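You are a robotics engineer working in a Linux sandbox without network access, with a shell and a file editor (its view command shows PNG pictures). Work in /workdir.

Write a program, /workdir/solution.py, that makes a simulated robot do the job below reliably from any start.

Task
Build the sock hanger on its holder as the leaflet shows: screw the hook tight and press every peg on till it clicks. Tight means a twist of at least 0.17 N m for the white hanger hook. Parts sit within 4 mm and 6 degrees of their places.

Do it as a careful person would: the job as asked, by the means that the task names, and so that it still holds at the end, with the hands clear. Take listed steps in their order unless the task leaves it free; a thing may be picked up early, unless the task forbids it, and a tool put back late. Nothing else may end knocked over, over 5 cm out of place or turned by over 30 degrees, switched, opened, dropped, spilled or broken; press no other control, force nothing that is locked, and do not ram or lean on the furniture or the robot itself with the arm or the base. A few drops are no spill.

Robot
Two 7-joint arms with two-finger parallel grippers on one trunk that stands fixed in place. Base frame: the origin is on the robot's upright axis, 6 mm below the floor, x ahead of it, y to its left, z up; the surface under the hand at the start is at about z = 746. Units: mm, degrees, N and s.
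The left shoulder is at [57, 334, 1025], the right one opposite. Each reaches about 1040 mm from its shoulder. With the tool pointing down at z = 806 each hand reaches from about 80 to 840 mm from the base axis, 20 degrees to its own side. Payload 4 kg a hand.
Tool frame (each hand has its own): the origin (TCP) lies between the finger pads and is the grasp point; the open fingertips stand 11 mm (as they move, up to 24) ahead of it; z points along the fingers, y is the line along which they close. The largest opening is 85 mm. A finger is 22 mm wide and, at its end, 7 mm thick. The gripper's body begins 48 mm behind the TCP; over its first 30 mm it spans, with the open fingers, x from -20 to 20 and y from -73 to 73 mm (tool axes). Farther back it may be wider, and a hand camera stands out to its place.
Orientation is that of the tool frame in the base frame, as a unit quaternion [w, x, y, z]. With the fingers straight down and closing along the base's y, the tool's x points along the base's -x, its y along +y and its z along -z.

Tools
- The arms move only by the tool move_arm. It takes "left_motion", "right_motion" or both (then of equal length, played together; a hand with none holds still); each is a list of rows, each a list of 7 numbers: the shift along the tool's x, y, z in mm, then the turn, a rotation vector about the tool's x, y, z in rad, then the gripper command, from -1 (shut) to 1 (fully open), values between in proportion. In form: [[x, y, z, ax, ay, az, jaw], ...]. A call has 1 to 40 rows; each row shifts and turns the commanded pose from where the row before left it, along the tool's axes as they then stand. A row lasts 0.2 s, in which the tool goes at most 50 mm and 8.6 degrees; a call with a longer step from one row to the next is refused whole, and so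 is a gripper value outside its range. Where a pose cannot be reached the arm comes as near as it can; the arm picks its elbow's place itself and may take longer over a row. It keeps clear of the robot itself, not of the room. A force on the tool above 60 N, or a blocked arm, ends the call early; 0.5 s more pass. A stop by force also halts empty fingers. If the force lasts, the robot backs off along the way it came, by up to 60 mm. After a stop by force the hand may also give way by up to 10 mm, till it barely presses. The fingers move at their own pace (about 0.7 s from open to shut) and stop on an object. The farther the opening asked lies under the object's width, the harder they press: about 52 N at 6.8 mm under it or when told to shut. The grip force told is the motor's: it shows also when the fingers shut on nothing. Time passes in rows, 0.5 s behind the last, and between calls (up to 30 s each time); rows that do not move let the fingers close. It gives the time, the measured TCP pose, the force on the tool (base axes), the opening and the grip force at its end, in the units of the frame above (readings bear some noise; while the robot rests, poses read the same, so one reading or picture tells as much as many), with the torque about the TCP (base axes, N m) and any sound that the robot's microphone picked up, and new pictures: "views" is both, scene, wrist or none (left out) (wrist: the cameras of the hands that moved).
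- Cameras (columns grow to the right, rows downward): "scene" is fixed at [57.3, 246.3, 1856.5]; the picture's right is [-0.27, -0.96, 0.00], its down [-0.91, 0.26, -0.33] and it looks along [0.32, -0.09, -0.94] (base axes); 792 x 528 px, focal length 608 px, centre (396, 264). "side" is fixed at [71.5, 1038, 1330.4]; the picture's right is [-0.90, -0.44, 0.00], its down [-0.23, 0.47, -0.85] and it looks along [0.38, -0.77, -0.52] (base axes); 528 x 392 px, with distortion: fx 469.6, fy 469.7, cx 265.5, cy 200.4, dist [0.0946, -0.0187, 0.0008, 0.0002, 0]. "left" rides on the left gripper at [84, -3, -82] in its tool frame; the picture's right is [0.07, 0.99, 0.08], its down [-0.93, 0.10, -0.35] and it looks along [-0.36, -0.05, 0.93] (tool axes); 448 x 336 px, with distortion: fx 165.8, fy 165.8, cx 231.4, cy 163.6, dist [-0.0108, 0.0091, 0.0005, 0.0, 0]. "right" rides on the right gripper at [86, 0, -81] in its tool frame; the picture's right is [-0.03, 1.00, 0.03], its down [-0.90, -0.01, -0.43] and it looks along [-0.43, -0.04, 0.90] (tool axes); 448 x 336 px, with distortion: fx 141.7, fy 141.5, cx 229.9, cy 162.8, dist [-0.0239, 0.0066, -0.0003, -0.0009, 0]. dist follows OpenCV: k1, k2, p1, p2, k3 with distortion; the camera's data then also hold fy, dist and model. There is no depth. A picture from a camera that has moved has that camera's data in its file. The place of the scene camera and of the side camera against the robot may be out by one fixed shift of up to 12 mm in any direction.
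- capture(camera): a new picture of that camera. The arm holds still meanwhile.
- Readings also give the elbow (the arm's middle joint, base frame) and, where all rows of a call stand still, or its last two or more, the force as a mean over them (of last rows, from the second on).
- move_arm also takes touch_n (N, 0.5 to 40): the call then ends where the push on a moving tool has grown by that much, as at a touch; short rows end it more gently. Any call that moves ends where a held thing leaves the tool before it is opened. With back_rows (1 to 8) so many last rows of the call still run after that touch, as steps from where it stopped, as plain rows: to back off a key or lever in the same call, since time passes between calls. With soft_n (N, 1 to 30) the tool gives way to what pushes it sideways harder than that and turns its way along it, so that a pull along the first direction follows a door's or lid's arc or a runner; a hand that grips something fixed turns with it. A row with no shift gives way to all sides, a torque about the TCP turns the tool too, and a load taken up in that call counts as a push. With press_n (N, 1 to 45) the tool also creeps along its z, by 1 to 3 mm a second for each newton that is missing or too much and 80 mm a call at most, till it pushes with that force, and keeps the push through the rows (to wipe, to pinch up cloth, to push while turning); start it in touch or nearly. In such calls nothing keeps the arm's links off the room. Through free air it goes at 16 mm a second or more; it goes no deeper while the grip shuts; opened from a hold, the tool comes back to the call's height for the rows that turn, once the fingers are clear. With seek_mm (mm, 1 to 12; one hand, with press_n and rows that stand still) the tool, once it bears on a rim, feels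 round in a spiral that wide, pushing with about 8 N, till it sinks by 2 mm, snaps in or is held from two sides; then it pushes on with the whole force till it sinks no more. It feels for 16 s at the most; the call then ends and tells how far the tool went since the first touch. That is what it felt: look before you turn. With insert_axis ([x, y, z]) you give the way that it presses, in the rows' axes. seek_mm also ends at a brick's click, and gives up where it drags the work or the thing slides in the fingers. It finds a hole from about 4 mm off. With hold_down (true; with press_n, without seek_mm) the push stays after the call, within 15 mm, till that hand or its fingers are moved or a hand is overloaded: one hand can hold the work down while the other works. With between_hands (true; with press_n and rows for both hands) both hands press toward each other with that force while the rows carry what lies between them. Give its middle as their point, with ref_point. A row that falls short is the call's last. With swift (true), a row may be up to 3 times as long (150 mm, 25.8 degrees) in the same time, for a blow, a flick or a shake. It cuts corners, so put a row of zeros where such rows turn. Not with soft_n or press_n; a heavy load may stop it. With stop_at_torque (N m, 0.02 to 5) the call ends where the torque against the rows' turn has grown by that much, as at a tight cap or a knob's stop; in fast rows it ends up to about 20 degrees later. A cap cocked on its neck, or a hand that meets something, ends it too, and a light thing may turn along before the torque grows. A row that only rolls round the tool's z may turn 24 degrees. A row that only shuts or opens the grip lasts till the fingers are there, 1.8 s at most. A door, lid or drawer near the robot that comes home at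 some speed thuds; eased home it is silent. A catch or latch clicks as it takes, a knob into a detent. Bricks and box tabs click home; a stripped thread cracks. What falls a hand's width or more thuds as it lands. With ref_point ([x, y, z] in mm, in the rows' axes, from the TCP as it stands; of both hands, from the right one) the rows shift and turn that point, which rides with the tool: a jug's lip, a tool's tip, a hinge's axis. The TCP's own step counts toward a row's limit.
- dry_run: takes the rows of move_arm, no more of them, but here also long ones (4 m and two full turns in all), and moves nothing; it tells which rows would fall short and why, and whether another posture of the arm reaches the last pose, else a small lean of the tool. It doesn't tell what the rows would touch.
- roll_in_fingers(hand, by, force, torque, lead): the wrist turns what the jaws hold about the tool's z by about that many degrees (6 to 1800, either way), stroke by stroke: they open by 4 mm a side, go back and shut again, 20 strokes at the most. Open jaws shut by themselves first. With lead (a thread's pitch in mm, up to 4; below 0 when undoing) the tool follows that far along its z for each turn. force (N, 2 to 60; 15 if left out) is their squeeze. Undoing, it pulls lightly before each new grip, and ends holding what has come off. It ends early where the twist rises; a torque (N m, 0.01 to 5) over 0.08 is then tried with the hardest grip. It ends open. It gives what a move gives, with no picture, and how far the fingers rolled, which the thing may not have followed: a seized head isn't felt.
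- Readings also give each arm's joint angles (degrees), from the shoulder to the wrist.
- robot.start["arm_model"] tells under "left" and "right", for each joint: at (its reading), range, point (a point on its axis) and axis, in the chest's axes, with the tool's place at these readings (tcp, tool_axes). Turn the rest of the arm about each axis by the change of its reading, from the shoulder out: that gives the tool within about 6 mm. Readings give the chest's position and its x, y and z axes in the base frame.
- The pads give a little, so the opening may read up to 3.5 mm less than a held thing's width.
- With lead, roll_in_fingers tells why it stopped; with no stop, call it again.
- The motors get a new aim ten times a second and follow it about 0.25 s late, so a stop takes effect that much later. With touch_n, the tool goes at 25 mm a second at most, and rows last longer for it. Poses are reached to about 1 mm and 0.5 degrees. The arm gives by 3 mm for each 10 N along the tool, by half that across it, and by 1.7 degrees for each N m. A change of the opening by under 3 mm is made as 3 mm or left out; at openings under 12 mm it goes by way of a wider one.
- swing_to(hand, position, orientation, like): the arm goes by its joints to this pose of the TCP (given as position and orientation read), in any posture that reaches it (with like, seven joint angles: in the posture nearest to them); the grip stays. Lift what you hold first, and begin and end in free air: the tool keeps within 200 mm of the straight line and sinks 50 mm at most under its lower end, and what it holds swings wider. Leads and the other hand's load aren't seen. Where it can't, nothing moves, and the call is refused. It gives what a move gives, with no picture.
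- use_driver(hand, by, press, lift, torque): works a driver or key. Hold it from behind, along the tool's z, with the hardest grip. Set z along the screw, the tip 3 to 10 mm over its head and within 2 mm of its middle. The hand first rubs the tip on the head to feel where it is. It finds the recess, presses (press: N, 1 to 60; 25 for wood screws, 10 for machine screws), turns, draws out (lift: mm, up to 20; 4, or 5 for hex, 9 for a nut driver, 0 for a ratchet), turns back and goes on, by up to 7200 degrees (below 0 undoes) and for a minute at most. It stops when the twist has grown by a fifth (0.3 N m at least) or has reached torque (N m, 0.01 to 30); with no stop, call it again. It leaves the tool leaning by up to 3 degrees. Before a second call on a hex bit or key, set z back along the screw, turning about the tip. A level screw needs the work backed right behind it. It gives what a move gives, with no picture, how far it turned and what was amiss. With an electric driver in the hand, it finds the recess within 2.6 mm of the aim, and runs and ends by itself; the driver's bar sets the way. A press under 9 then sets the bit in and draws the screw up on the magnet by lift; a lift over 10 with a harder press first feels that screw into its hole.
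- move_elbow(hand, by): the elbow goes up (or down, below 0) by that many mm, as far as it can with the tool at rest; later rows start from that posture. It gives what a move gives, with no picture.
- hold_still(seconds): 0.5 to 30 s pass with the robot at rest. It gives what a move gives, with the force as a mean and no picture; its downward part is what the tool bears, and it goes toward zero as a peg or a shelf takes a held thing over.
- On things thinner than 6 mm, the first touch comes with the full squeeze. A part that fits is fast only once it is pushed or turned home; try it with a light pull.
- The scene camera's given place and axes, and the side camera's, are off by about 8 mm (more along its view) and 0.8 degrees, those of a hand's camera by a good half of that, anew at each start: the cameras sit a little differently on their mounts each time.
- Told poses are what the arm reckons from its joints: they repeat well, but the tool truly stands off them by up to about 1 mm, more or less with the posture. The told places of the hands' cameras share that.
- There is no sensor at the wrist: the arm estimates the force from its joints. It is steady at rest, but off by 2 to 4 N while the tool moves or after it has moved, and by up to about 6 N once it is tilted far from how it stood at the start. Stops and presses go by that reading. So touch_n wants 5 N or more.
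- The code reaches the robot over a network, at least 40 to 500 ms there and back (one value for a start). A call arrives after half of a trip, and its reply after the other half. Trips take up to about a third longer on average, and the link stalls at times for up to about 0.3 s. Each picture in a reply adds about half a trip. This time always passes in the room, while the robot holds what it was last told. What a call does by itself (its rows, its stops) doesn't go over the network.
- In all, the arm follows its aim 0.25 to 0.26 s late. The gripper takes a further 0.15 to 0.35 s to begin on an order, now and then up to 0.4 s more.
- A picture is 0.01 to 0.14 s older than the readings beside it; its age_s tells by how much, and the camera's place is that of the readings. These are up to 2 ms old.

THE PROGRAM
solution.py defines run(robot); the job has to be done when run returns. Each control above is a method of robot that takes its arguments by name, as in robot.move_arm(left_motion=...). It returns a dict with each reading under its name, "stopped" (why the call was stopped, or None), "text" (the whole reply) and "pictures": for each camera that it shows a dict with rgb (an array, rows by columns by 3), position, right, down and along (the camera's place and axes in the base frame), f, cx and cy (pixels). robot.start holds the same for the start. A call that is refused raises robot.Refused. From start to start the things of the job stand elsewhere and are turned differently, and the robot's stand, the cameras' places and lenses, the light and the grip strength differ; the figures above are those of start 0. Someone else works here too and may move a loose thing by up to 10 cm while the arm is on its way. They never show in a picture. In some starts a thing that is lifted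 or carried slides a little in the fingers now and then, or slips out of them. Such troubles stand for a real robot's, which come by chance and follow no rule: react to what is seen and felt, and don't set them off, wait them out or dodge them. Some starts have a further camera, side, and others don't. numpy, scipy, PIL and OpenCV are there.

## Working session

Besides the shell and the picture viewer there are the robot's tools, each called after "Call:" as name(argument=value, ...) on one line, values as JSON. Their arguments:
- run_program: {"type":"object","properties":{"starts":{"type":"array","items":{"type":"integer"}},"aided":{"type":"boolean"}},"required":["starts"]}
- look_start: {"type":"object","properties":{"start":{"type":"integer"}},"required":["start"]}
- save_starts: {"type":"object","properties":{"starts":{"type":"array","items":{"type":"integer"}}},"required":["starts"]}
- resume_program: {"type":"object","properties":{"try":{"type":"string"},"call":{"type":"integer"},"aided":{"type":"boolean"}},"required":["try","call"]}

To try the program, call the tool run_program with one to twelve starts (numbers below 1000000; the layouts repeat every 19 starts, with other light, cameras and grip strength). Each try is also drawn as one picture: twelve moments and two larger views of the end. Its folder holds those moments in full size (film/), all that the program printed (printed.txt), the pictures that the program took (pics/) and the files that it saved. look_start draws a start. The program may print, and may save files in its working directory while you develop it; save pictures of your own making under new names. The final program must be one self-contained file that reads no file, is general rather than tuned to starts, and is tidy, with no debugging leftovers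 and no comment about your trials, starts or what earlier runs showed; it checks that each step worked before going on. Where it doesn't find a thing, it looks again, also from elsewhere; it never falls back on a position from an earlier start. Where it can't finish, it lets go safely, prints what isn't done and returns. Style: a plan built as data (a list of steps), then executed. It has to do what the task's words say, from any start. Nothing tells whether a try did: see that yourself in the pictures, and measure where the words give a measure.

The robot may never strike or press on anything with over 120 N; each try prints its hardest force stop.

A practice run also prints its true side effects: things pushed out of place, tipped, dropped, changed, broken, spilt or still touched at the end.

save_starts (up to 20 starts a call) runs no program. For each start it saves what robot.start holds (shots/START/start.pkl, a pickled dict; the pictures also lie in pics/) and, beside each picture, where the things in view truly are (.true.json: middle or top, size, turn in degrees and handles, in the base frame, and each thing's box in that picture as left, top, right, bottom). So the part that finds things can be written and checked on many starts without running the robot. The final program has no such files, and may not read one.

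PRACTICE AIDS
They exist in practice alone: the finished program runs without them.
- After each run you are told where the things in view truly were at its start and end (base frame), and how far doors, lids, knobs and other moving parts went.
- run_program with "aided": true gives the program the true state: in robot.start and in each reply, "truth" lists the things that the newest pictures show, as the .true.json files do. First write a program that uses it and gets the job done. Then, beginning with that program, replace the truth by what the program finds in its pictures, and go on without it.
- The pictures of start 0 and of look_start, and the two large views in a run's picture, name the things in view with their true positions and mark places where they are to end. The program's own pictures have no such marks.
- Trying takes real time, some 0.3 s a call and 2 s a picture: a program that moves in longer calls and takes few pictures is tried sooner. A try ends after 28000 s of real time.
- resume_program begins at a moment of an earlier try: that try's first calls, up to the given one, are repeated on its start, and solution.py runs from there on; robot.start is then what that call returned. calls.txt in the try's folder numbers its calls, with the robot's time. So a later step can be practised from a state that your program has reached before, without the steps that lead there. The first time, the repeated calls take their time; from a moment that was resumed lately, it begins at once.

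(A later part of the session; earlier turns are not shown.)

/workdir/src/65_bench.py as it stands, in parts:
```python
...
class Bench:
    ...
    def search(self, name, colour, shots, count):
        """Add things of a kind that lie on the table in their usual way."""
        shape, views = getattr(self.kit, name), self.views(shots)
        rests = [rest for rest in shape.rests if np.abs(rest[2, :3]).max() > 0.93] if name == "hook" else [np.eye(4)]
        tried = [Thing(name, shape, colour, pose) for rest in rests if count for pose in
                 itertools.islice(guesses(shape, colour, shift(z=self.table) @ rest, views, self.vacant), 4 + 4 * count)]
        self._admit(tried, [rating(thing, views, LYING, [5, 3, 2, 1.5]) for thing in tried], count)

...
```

View /workdir/tmp/a.png

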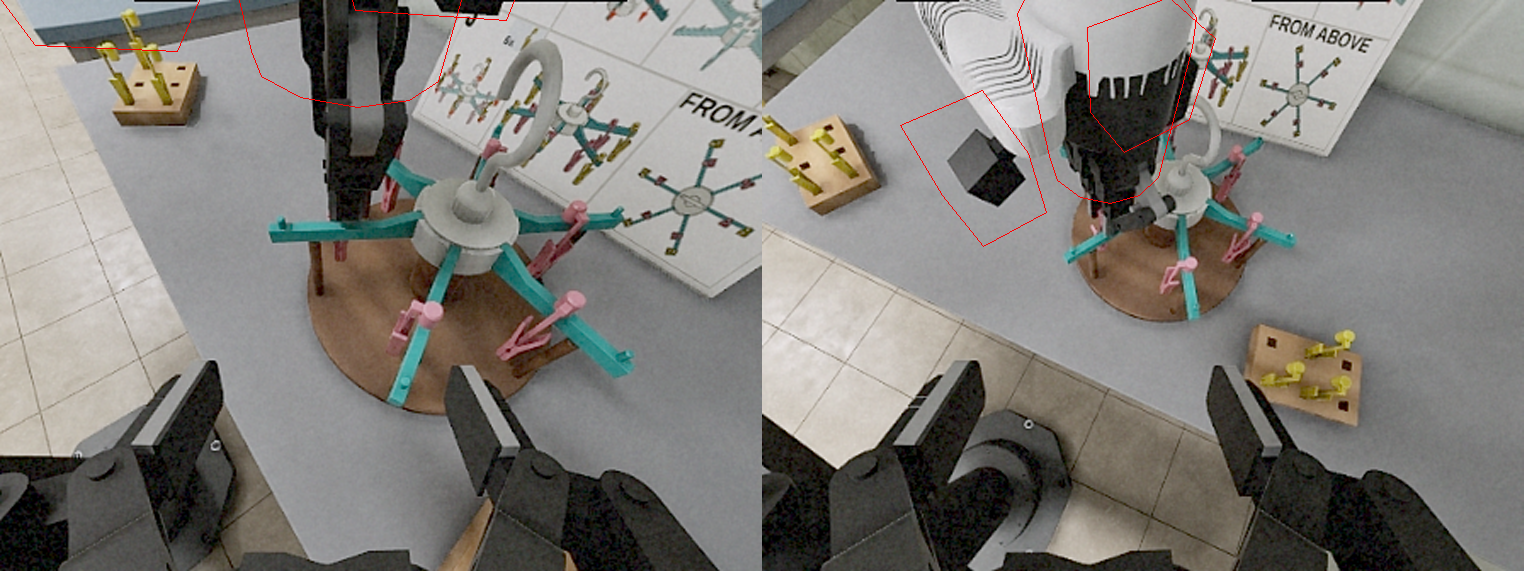

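```bash
cd /workdir; cat > tmp/m9.py <<'E'
import glob,re,sys
n=0
for d in sorted(glob.glob('/workdir/runs/'+sys.argv[1])):
    step='';seq=[];o=[]
    for l in open(d+'/out.txt'):
        if l.startswith('STEP'): step=l
        if '> sight_load' in l: seq=[]
        if '> choose' in l and 'tilt' in l: g=l.split()[2][0]+l.split('tilt')[1].replace(' ','').strip()
        if 'touch_n=6' in l and 'move' in l: seq.append(round(eval(re.search(r'err (\[.*?\])',l)[1])[2]-5,1))
        if '> lower' in l and 'peg' in step:
            n+=1
            if len(seq)>1: o.append(step[14]+step[24]+' '+g+str(seq).replace(' ',''))
            seq=[]
    if o: print(d[-11:],*o)
print(n)
E
python tmp/m9.py '03[234]*' | cut -c1-330; grep -n 'touch_n' runs/034_start89/calls.txt | sed -n 1,2p | cut -c1-300; awk 'NR>=622 && NR<=626' runs/034_start89/calls.txt | cut -c1-420
```

```text
032_start38 i5 r0w20[6.1,6.7,8.2,6.5,8.5,6.8,8.4] i6 r0w20[5.9,0.2] o2 l12w20[6.5,0.6]
032_start39 i3 l24w12[5.8,6.7,6.9,6.3,8.5,7.0,7.6] i5 l12w12[6.9,0.9] i6 l12w12[6.2,1.0] o5 r0w19[5.6,0.3]
032_start40 o1 r0w19[5.6,6.8,0.4] o6 r0w19[7.0,8.0,0.8]
032_start53 i1 r0w20[5.9,6.4,6.9,7.3,0.3] i2 r0w20[6.6,7.1,6.4,8.1,0.4] i5 l0w20[6.2,-0.7] i6 l0w20[8.1,6.9,9.0,7.9,8.8,9.0,7.3] o3 l0w20[6.9,8.4,-0.4] o5 r0w20[6.3,7.3,6.2,8.2,0.6]
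032_start54 i5 l0w20[7.0,7.3,7.7,0.7] o4 r0w20[6.7,7.5,6.7,7.9,7.9,6.1,8.5] o5 l0w20[6.0,7.0,-0.4]
032_start56 i2 r0w20[7.1,0.2] o2 r0w20[6.0,8.5,-0.2] o3 l0w20[5.3,7.5,-1.3]
032_start60 i2 l0w19[6.3,6.8,-0.2] i4 l0w19[5.8,6.6,6.6,6.2,0.3] o1 r0w19[6.0,0.0] o4 l12w19[7.3,7.6,7.4,7.7,0.5]
032_start63 o1 r0w20[5.7,7.5,-1.0] o2 r0w20[6.0,-0.2]
032_start64 i2 r0w19[6.9,6.8,7.8,1.1] o1 r0w19[6.1,6.7,6.5,8.2,6.2,8.3,7.5]
033_start58 i4 l0w19[7.0,6.7,8.7,7.4,8.7,8.8,8.2] i4 l0w19[5.3,6.6,0.3] i5 l12w12[6.8,1.4]
033_start61 i2 l0w20[8.4,1.4] o2 l20w17[1.9,-2.9]
033_start67 i2 r0w20[6.1,0.5] i4 r0w20[6.5,6.4,0.9] i6 r0w20[7.0,1.4]
033_start69 i6 l0w18[6.9,0.4]
033_start70 i2 r0w19[6.7,1.1] i6 r36w19[7.2,6.6,8.5,8.0,6.4,8.3,0.6]
033_start71 i2 r12w13[7.7,0.6]
033_start74 i5 r0w20[7.2,7.0,-0.2] i6 r0w20[7.6,7.0,8.8,7.1,8.7,0.8]
033_start75 i4 r0w20[6.6,6.5,8.4,7.0,8.3,8.1,8.5] i5 l12w20[6.0,7.5,0.2]
034_start76 i2 l0w20[7.1,1.0] i3 l0w20[7.1,1.1] i4 l0w20[8.4,1.3] i6 r0w20[6.5,8.2,0.4] o2 l12w20[5.7,6.5,0.2] o5 r50w25[1.5,-2.5]
034_start77 i3 l24w12[6.3,7.1,1.4] i4 l24w19[6.9,6.7,8.4,6.7,8.4,6.6,8.5]
034_start78 i1 l0w19[8.7,2.1] i3 r12w19[6.5,1.0]
034_start81 i2 r0w19[14.1,14.1,5.4,2.9]
034_start88 i3 r0w18[6.1,1.2] i4 l0w18[6.1,1.4] o5 r0w18[6.5,6.6,0.9]
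034_start89 i2 r0w19[6.9,1.2] i3 r0w19[6.0,6.5,8.5,7.0,8.6,7.5,8.5] i4 l24w12[6.0,1.7] i5 l12w19[6.4,6.0,7.9,6.3,8.3,7.3,1.2] i6 l0w19[6.1,6.1,7.4,6.4,6.3,6.9,6.4] i6 l0w19[6.8,6.4,8.2,7.1,6.9,8.3,6.7] i6 l0w19[7.2,6.1,8.3,7.3,8.4,6.9,7.5] o1 r24w19[5.4,7.2,1.3]
034_start90 i2 l0w21[6.8,6.9,6.9,0.7] o4 l0w21[6.4,6.6,8.8,6.7,8.8,7.0,8.8]
034_start91 i5 l0w20[9.7,2.2]
034_start92 i1 r24w20[6.1,-0.7] o3 l0w20[6.6,8.0,0.0] o4 r0w20[6.7,0.4] o5 r0w20[7.1,7.3,0.9]
034_start93 i1 l0w20[6.6,7.2,8.5,7.0,8.8,7.2,8.8] i4 r0w20[6.7,7.3,6.2,7.2,6.4,6.3,7.0] i5 r0w20[6.7,1.0] o1 r0w20[6.4,8.7,0.7] o2 r0w20[7.4,8.0,1.1]
370
622 1459.3 s move_arm
623 1460.3 s move_arm
624 1462.4 s move_arm
625 1464.1 s move_arm
626 1466.0 s move_arm
```

```bash
cd /workdir; ls; wc src/*; cat src/85_work.py
```

```text
b.sh
crop.py
dev
lg.sh
lq.sh
mont.py
out.txt
pg.py
pics
runs
short.sh
shots
showlog.py
sk.py
sl.py
sm.py
solution.py
src
src_v1
start0
tmp
    89    245   2075 src/10_geom.py
   115    739   5809 src/20_kin.py
   190   1066   8802 src/25_shapes.py
   115    682   5584 src/30_pic.py
   146    901   7213 src/40_fit.py
    90    594   4571 src/50_holder.py
    61    462   3385 src/55_leaflet.py
    98    629   5088 src/60_find.py
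   173   1259  10568 src/65_bench.py
   119    546   5281 src/70_rig.py
   191   1274  10617 src/75_move.py
   263   2035  16297 src/80_plan.py
   435   2447  21891 src/85_work.py
   208   1027  10102 src/90_job.py
  2293  13906 117283 total


# ---------------------------------------------------------------- taking, fitting, pressing and screwing

ABOVE = {"arm": 30.0, "hook": 15.0, "peg": 14.0}
ENTERED = {"arm": 2.0, "hook": 4.0, "peg": 5.0}
TAPS = circle(1.7, 0, 6)[[0, 3, 1, 4, 2, 5]]
SLIDING = [1.5, 1.5, 0.2, 0.3, 2, 0.5]
STEADYING, NOT_TIPPING, PRESSING = 10.0, 16.0, 48.0
TWIST, TWIST_PER_DEGREE, PITCH = 0.28, 0.12, 3.0
SLOT_PLAY, OFF_POST = 3.1, 3.9


class Fitter:
    """The hands' work on one part at a time. `latest` is the carry last begun, and `way_back` undoes it."""

    def __init__(self, planner):
        self.planner, self.mover, self.rig, self.bench = planner, planner.mover, planner.mover.rig, planner.bench
        self.latest = self.way_back = None

    def hover(self, carry):
        """Go to just above a grasp; gives the picture from there."""
        self.latest, tool = carry, carry.thing.pose @ carry.grasp.pose
        self.rig.grip(carry.hand, carry.grasp.opening)
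        self.mover.approach(carry.hand, shift(z=HOVER) @ tool, tool)
        return self.rig.capture(carry.hand)

    def confirm(self, thing, shot):
        """Measure a loose thing in a close picture."""
        bench, before, count = self.bench, thing.pose, len(self.bench.things)
        views = bench.views([shot], thing)
        sureness = rating(thing, views, LYING, [6, 4, 2.5, 1.5])
        swapped = Thing(thing.name, thing.shape, thing.colour, upright(thing.middle, 180) @ shift(*-thing.middle) @ thing.pose)
        if thing.name == "arm" and (other := rating(swapped, views, LYING, [6, 4, 2.5, 1.5])) > sureness:
            thing.pose, sureness = swapped.pose, other
        changed = max(apart(before, thing.pose)) > 6
        if sureness < (0.8 if changed else 0.45):
            bench.forget(thing)
        bench.forget_moved(shot, thing)
        if changed or len(bench.things) < count:
            raise Trouble(f"the {thing.name} or a thing near it is not where it was seen")

    def holds(self, carry):
        return abs(self.rig.gap(carry.hand) - carry.grasp.width) < 2.5

    def seize(self, carry):
        """Go down to a grasp and shut the fingers; gives the tool's pose."""
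        rig, hand, tool = self.rig, carry.hand, carry.thing.pose @ carry.grasp.pose
        self.mover.line(hand, shift(z=HOVER - 12) @ tool, tool, step=5, rest=1, touch_n=9)
        rig.grip(hand, SHUT)
        if not self.holds(carry):
            raise Trouble(f"the fingers shut to {rig.gap(hand):.1f} mm, which is not the {carry.thing.name}'s width")
        return tool

    def pick(self, carry):
        """Take a part from where it lies, or out of the other hand."""
        rig, mover, (thing, _, hand, grasp), giver = self.rig, self.mover, carry, OTHER[carry.hand]
        self.confirm(thing, self.hover(carry))
        tool, self.way_back = self.seize(carry), carry._replace(seat=self.bench.spot(thing.pose))
        mover.loads[hand] = thing, inverse(rig.pose(hand)) @ thing.pose
        if mover.loads.pop(giver, None):
            self.way_back = self.planner.clearing(thing, hand, grasp, self.bench.spots(thing))[1]
            rig.grip(giver, rig.gap(giver) + 2 * PLAY)
            mover.line(giver, rig.aim[giver] @ shift(z=-BACKING), step=12)
        self.lift(carry, tool)

    def lift(self, carry, tool):
        """Lift a gripped part with a light pull at most.

        A peg on a pin is first turned straight, lest a wing hook under the arm; if it still holds fast, it is home.
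        """
        rig, (thing, _, hand, _) = self.rig, carry
        if pin := self.bench.pin_under(thing):
            tool = self.tool_for(hand, frame(thing.pose[:3, 3], pin.pose[:3, :3]))
            rig.move(hand, [tool], step=2, angle=4, touch_n=10)
        if not rig.move(hand, [shift(z=LIFT[thing.name]) @ tool], step=5, touch_n=10):
            return
        if rig.gap(hand) < 2:
            raise Trouble(f"the {thing.name} has left the fingers")
        rig.move(hand, [tool], step=5)
        self.way_back = None
        if pin:
            thing.seat, pin.clicked = pin, True
        else:
            self.bench.forget(thing)
        raise Trouble(f"the {thing.name} holds fast")

    def follow(self, hand, way):
        """Go along a narrow way till something is touched; tells at which of its poses the hand is."""
        self.rig.move(hand, way, step=8, rest=2, touch_n=11)
        return np.argmin([apart(self.rig.pose(hand), pose)[0] for pose in way])

    def draw_out(self, carry):
        """Reach into a tight place and bring a part out; if something is in the way, come out empty."""
        rig, (thing, _, hand, grasp), (way_in, way_out) = self.rig, carry, carry.grasp.ways
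        rig.grip(hand, grasp.opening)
        self.mover.approach(hand, way_in[0], way_in[-1], way_out[-1])
        rest = way_in[self.follow(hand, way_in)::-1]
        if apart(rig.pose(hand), way_in[-1])[0] < 4:
            rig.grip(hand, SHUT)
            rest = way_out[self.follow(hand, way_out):]
            if len(rest) == 1 and rig.gap(hand) > 2:
                self.mover.loads[hand] = thing, inverse(grasp.pose)
                self.way_back = self.planner.clearing(thing, hand, grasp, self.bench.spots(thing))[1]
                return
            rig.grip(hand, grasp.opening)
        rig.move(hand, rest, step=8)
        self.bench.forget(thing)
        raise Trouble(f"the {thing.name} did not come out")

    def shove(self, thing):
        """Push a part out of a tight place with shut fingers or with a borrowed peg."""
        rig, (carry, way) = self.rig, self.planner.shove(thing)
        if carry.thing:
            self.pick(carry)
        rig.grip(carry.hand, SHUT)
        self.mover.approach(carry.hand, way[0], *way[-2:])
        rig.move(carry.hand, way[self.follow(carry.hand, way)::-1], step=8)
        self.bench.forget(thing)
        if carry.thing:
            self.lay_down(carry)

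    def load_pose(self, hand):
        return self.rig.pose(hand) @ self.mover.loads[hand][1]

    def tool_for(self, hand, pose):
        """The tool's pose that puts its load at a pose."""
        return pose @ inverse(self.mover.loads[hand][1])

    def sight_load(self, hand, doubt=False):
        """See how the part sits in the fingers; if it seems to have slid, the other hand looks too. Gives the picture."""
        rig, bench, (thing, held) = self.rig, self.bench, self.mover.loads[hand]
        if rig.gap(hand) < 2:
            raise Trouble(f"the {thing.name} has left the fingers")
        shot = rig.capture(hand)
        thing.pose, pads = shot.tool @ held, shot.tool @ shift(z=17)
        pose, share = refine(thing, bench.views([shot], thing), SLIDING, [8, 5, 3, 2, 1.5], pads)
        doubt = doubt or share < 0.4 or max(apart(pose, thing.pose)) > 1.8
        if doubt and (sides := self.side_views(OTHER[hand], thing, pads[:3, 1])):
            thing.pose, _ = refine(thing, bench.views(sides, thing), [4, 0.5, 4, 0.5, 5, 0.5], [9, 6, 4, 2.5], pads)
            pose, share = refine(thing, bench.views(sides + [shot], thing), [1.5, 1, 1.5, 0.5, 2, 0.5], [3, 2, 1.5], pads)
            self.mover.park(OTHER[hand])
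        else:
            pose = between(thing.pose, pose, 0.6)
        if share > 0.3:
            self.mover.loads[hand] = thing, inverse(shot.tool) @ pose
        return shot

    def side_views(self, hand, thing, axis, count=2):
        """Pictures of a thing from the side, as nearly along an axis as the hand gets."""
        home, shots = unit((self.rig.arms[hand].shoulder - thing.middle) * [1, 1, 0]), []
        self.rig.grip(hand, OPEN)
        for way in sorted(circle(1, 0, 24 // count), key=lambda way: -abs(way @ axis) - way @ home)[:6]:
            if len(shots) < count:
                shots += self.mover.look(hand, thing.middle, 240, wrap(heading(way) - heading(home)), 55 * way)
        return shots

    def sight(self, thing, shots):
        """Where the hub or a fitted arm lies as these pictures have it, or None if they don't show it."""
        bench = self.bench

        def features(shot, pose):
            if thing is bench.hub:
                return [hub_edges(shot, pose, bench.kit)]
            return [(*outline(shot, placed(pose, thing.shape.solids)), thing.colour)]

        pose, spreads, reaches = thing.pose, [1, 1, 1], [5, 3, 2, 1.5]
        if thing.name == "arm":
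            pose, spreads, reaches = bench.swivel(0, 0, bench.skew(thing)) @ thing.seat.pose, [1, 1, 2], [9] + reaches
        values, share = adjust(features, lambda values: bench.swivel(*values) @ pose, spreads, bench.views(shots, thing), reaches)
        if share < 0.45:
            return None
        if thing.name == "arm":
            bench.displace(thing, bench.swivel(*values) @ pose @ inverse(thing.pose))
        return bench.swivel(*values) @ pose

    def sight_seat(self, seat, shot):
        pose = self.sight(seat.parent, [shot])
        if seat.parent.name == "arm" and abs(self.bench.skew(seat.parent)) > OFF_POST:
            raise Trouble("an arm has dropped off its post")
        return seat.pose if pose is None else pose @ seat.offset

    def bring(self, carry):
        """Take the part to just over its seat; a peg's body has to pass beside the arm."""
        mover, hand, name, seat = self.mover, carry.hand, carry.thing.name, carry.seat.pose
        mover.approach(hand, *strokes(name, self.tool_for(hand, seat)))
        if name == "peg":
            if abs(carry.grasp.pose[1, 1]) < 0.5:
                self.sight_load(hand)
            mover.line(hand, *(self.tool_for(hand, seat @ shift(0, -5, rise)) for rise in (90, 24)), step=12)
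        mover.line(hand, self.tool_for(hand, shift(z=ABOVE[name]) @ seat), step=10, rest=2)

    def lower(self, carry, seat):
        """Let the part down into its seat, feeling for it if need be; tells whether it has gone in.

        A pin is felt for by taps round it, since rubbing on it would drag the arm off its post.
        """
        rig, hand, name = self.rig, carry.hand, carry.thing.name
        idle, gap, on_pin = rig.force(hand)[2], rig.gap(hand), carry.seat.parent.name == "arm"

        def rise():
            return (self.load_pose(hand) - seat)[2, 3]

        def is_short():
            return rise() > ENTERED[name] and not rig.clicked() and rig.gap(hand) > max(gap - 2.5, 2)

        def descend(aim, top):
            rig.move(hand, [self.tool_for(hand, shift(z=z) @ aim) for z in (top, -5)], step=2, touch_n=6)

        descend(seat, max(rise(), ABOVE[name]) - 2)
        for tap in TAPS:
            if on_pin and is_short():
                rig.shift(hand, 5 * Z)
                descend(seat @ shift(*tap), rise())
        if is_short() and carry.seat.parent is self.bench.hub:
            rig.stay(hand, 5, press_n=10, seek_mm=4, insert_axis=(-rig.aim[hand][2, :3]).tolist())
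        entered = rig.clicked() or -3.5 < rise() < ENTERED[name]
        for _ in range(4):
            if (excess := rig.force(hand)[2] - idle) > 3.5:
                rig.shift(hand, excess / 3 * Z)
        return entered

    def press(self, hand, most):
        """Push down bit by bit, yielding sideways, till it clicks or takes `most` newtons; gives the shift that ends the push."""
        rig = self.rig
        start, idle, sent = rig.pose(hand), rig.force(hand), np.zeros(3)
        for _ in range(30):
            force, moved = rig.force(hand) - idle, (rig.pose(hand) - start)[:3, 3]
            if rig.clicked() or force[2] + 4 > most or moved[2] < -3:
                break
            step = np.r_[force[:2] / 3 - moved[:2] / 2, -2]
            sent += step
            if rig.shift(hand, step):
                return np.zeros(3)
        return moved - sent

    def straighten(self, hand, seat):
        """With a peg on its pin: set it straight, and by it the arm over its post."""
        arm, held = seat.parent, self.load_pose(hand)
        meant = arm.seat.pose @ seat.offset
        pose = meant @ shift(*apply(inverse(meant), held[:3, 3]) * [1, 0, 1])
        if max(apart(pose, held)) > 1.5:
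            self.rig.move(hand, [self.tool_for(hand, pose)], step=1.5, angle=1.5, touch_n=10)
            self.bench.displace(arm, arm.seat.pose @ inverse(arm.pose))

    def poke(self, pegs):
        """Set a free hand's shut fingers on the cap of one of these fitted pegs; gives that hand."""
        carry = self.planner.hold(pegs, POKES)
        self.check(carry.thing, self.hover(carry))
        hand, tool = carry.hand, carry.thing.pose @ carry.grasp.pose
        self.mover.line(hand, shift(z=12) @ tool, step=10, rest=1)
        self.mover.leaning.add(hand)
        self.rig.move(hand, [shift(z=-7) @ tool], step=2, touch_n=6)
        if abs((self.rig.pose(hand) - tool)[2, 3] - 0.5) > 5:
            raise Trouble("the fingers did not meet the peg's cap at its height")
        return hand

    def press_on(self, hand, seat):
        """Press a peg till it clicks. Where that would tip the hanger, the other hand holds its far side down."""
        rig, tips = self.rig, self.bench.overhangs(seat)
        rig.shift(hand, self.press(hand, NOT_TIPPING if tips else PRESSING))
        if tips and not rig.clicked():
            helper = self.poke([peg for peg in self.bench.named("peg")
                                if peg.seat and peg.seat.clicked and peg.pose[:3, 0] @ seat.pose[:3, 0] < 0])
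            release = self.press(helper, STEADYING)
            rig.shift(hand, self.press(hand, PRESSING))
            rig.shift(helper, release)
            self.let_go(helper)

    def place(self, carry):
        """Put the part that the hand holds into its seat."""
        rig, (thing, seat, hand, _) = self.rig, carry
        self.bring(carry)
        over = rig.aim[hand]
        rig.sounds.clear()
        for doubt in (False, True, False):
            entered = self.lower(carry, self.sight_seat(seat, self.sight_load(hand, doubt)))
            if not self.holds(carry) and not rig.clicked():
                self.way_back = None
                self.bench.forget(thing)
                raise Trouble(f"the {thing.name} has slipped from the fingers at its seat")
            if entered:
                break
            self.mover.line(hand, shift(z=(over - rig.aim[hand])[2, 3]) @ rig.aim[hand], over, step=4, rest=2)
        else:
            raise Trouble(f"the {thing.name} does not go in")
        thing.pose, self.way_back = self.load_pose(hand), None
        if thing.name == "peg" and not rig.clicked():
            self.straighten(hand, seat)
            self.press_on(hand, seat)
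        thing.pose, thing.seat, seat.clicked = self.load_pose(hand), seat, rig.clicked()
        self.let_go(hand)
        self.check(thing, rig.capture(hand))

    def lay_down(self, carry):
        """Put the part that the hand holds down on a spot, to be looked for there."""
        rig, (thing, spot, hand, _) = self.rig, carry
        self.mover.approach(hand, *strokes(thing.name, self.tool_for(hand, spot.pose)))
        rig.sounds.clear()
        self.lower(carry, spot.pose)
        thing.pose, self.way_back = self.load_pose(hand), None
        self.let_go(hand)
        self.bench.forget(thing)

    def hold_out(self, carry):
        """Hold a part upright in the air, and see with the other hand how it sits in the fingers."""
        bench, (thing, spot, hand, _) = self.bench, carry
        tool = self.tool_for(hand, spot.pose)
        self.mover.approach(hand, tool, tool @ shift(z=-BACKING))
        thing.pose = self.load_pose(hand)
        views = bench.views(self.side_views(OTHER[hand], thing, Z, 3), thing)
        poses = [thing.pose] + poses_along(thing.shape, apply(thing.pose, thing.shape.bulk))
        tried = [Thing(thing.name, thing.shape, thing.colour, pose) for pose in poses]
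        ratings = [rating(other, views, ANYHOW, [8, 6, 4, 3, 2, 1.5]) for other in tried]
        if max(ratings) < 0.5:
            raise Trouble(f"the {thing.name} is not seen in the fingers")
        thing.pose = tried[np.argmax(ratings)].pose
        self.mover.loads[hand] = thing, inverse(self.rig.pose(hand)) @ thing.pose

    def carry_out(self, carry):
        if not carry.hand:
            self.shove(carry.thing)
            return
        (self.draw_out if carry.grasp.ways else self.pick)(carry)
        if carry.seat.parent is not self.bench.stand:
            self.place(carry)
        elif carry.seat.pose[2, 3] > self.bench.hub.pose[2, 3] + AMPLE:
            self.hold_out(carry)
        else:
            self.lay_down(carry)

    def let_go(self, hand):
        rig = self.rig
        self.mover.loads.pop(hand, None)
        self.mover.leaning.discard(hand)
        if rig.opening[hand] == SHUT and rig.gap(hand) > 2:
            rig.grip(hand, min(rig.gap(hand) + PLAY, OPEN))
        rig.move(hand, [shift(z=rise) @ rig.aim[hand] for rise in (4, 12, HOVER)], step=15, rest=2)

    def check(self, thing, shot):
        """See that a part sits in its seat; a click is proof enough."""
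        seat = thing.seat
        if thing.name == "peg":
            self.sight(seat.parent, [shot])
        if not seat.clicked:
            if rating(thing, self.bench.views([shot], thing), [1, 1, 1, 1, 1, 2], [5, 3, 2, 1.5]) < 0.45:
                self.bench.forget(thing)
                raise Trouble(f"the {thing.name} is not seen in its seat")
            if not thing.sits_in(seat):
                self.bench.forget(thing)
                raise Trouble("the {} seems {:.1f} mm and {:.0f} degrees off its seat".format(thing.name, *apart(thing.pose, seat.pose)))
        if thing.name != "hook":
            thing.pose = seat.pose

    def press_home(self, peg):
        """Press a peg that sits loose on its pin with shut fingers."""
        self.rig.sounds.clear()
        hand = self.poke([peg])
        self.press_on(hand, peg.seat)
        peg.seat.clicked = self.rig.clicked()
        self.let_go(hand)
        if not peg.seat.clicked:
            peg.seat = None
            raise Trouble("the peg does not click")

    def square(self, arm):
        """Take hold of a fitted arm and set it over its post; unless others are caught beside theirs, turn them back by it."""
        bench, carry = self.bench, self.planner.hold([arm], grasps(self.bench.kit, "arm"))
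        self.sight(arm, [self.hover(carry)])
        tool, skew, others = self.seize(carry), bench.skew(arm), [bench.skew(other) for other in bench.named("arm") if other is not arm]
        along = abs(np.median(others)) > 1 and np.abs(others).max() < OFF_POST
        beyond, back = (bench.swivel(0, 0, -skew - extra) for extra in (along * np.copysign(SLOT_PLAY, np.median(others)), 0))
        lifted = [shift(z=1.5 if abs(skew) < OFF_POST else 4) @ pose for pose in (tool, tool, beyond @ tool, back @ tool, back @ tool)]
        self.rig.move(carry.hand, lifted + [back @ tool], step=1.5, rest=1, touch_n=12)
        bench.displace(arm, back)
        self.let_go(carry.hand)

    def screw(self, hook):
        """Turn the hook home stroke by stroke, the last ones short, lest the hub give way and turn the arms off their posts."""
        rig, mover, size = self.rig, self.mover, self.bench.kit.scale
        top = shift(z=(Kit.RING_HEIGHT + Kit.RING_RADIUS) * size + 11) @ FINGERS_DOWN
        hub = self.bench.hub.pose[:3, 3]

        def height():
            return max(hook.pose[2, 3] - hub[2], 0)

        def tool(angle, rise=0.0):
            return upright(hub + (height() + rise) * Z, angle) @ top

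        def ease(hand):
            """The cost of a hand's work, and the tool's yaw at which its wrist is not rolled."""
            level = heading(hub - rig.arms[hand].shoulder)
            return mover.best(hand, [tool(level, 35), tool(level)])[1] + 0.4 * (hand in mover.parked), level, hand

        _, level, hand = min(map(ease, HANDS))
        rig.grip(hand, 30)
        twist, firm, limit = 0.0, 0, TWIST + 0.04
        for _ in range(10):
            yaw = level + 35 + wrap(heading(hook.pose[:3, 0]) - level - 35, 180)
            mover.approach(hand, tool(yaw, 35), tool(yaw))
            mover.line(hand, tool(yaw), step=5, rest=1, touch_n=9)
            for _ in range(30):
                if height() > 4.5 * size:
                    angle, pace, most = 360, 6, limit + 0.08
                elif twist < 0.12:
                    angle, pace, most = 36, 1, limit
                else:
                    angle, pace, most = max(TWIST + 0.11 - twist, 0.04) / TWIST_PER_DEGREE, 1, 2 * TWIST
                turned, twist = self.twist(hand, min(angle, yaw - level + 90), pace, most)
                yaw, hook.pose = yaw - turned, hook.pose @ upright(-turned / 360 * PITCH * Z, -turned)
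                firm = firm + 1 if twist > TWIST else 0
                limit = min(limit + 0.04 * (turned < 12 and twist < 0.12), 2 * TWIST)
                if firm == 2 or yaw < level - 85:
                    break
            mover.line(hand, tool(yaw, 35))
            if firm == 2:
                break
        if firm < 2 or height() > 3.5:
            raise Trouble("the hook does not come down tight")
        hook.pose[2, 3] = hub[2]

    def twist(self, hand, angle, pace, most):
        """Grip the hook, turn it and let go; tells how far it went and the twist that was let off at the end."""
        rig = self.rig
        rig.grip(hand, SHUT)
        if abs(rig.gap(hand) - 2 * Kit.WIRE * self.bench.kit.scale) > 2.5:
            raise Trouble("the fingers did not find the hook")
        start = rig.pose(hand)
        path = [rig.aim[hand] @ upright(part / 360 * PITCH * Z, part) for part in (angle / 3, 2 * angle / 3, angle)]
        rig.move(hand, path, angle=pace, stop_at_torque=float(most))
        rig.stay(hand, 3)
        turned, twist = (heading((inverse(start) @ rig.pose(hand))[:3, 0]) + 20) % 360 - 20, rig.twist(hand)
        rig.grip(hand, 30)
        rig.stay(hand, 3)
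        return turned, twist - rig.twist(hand)
```

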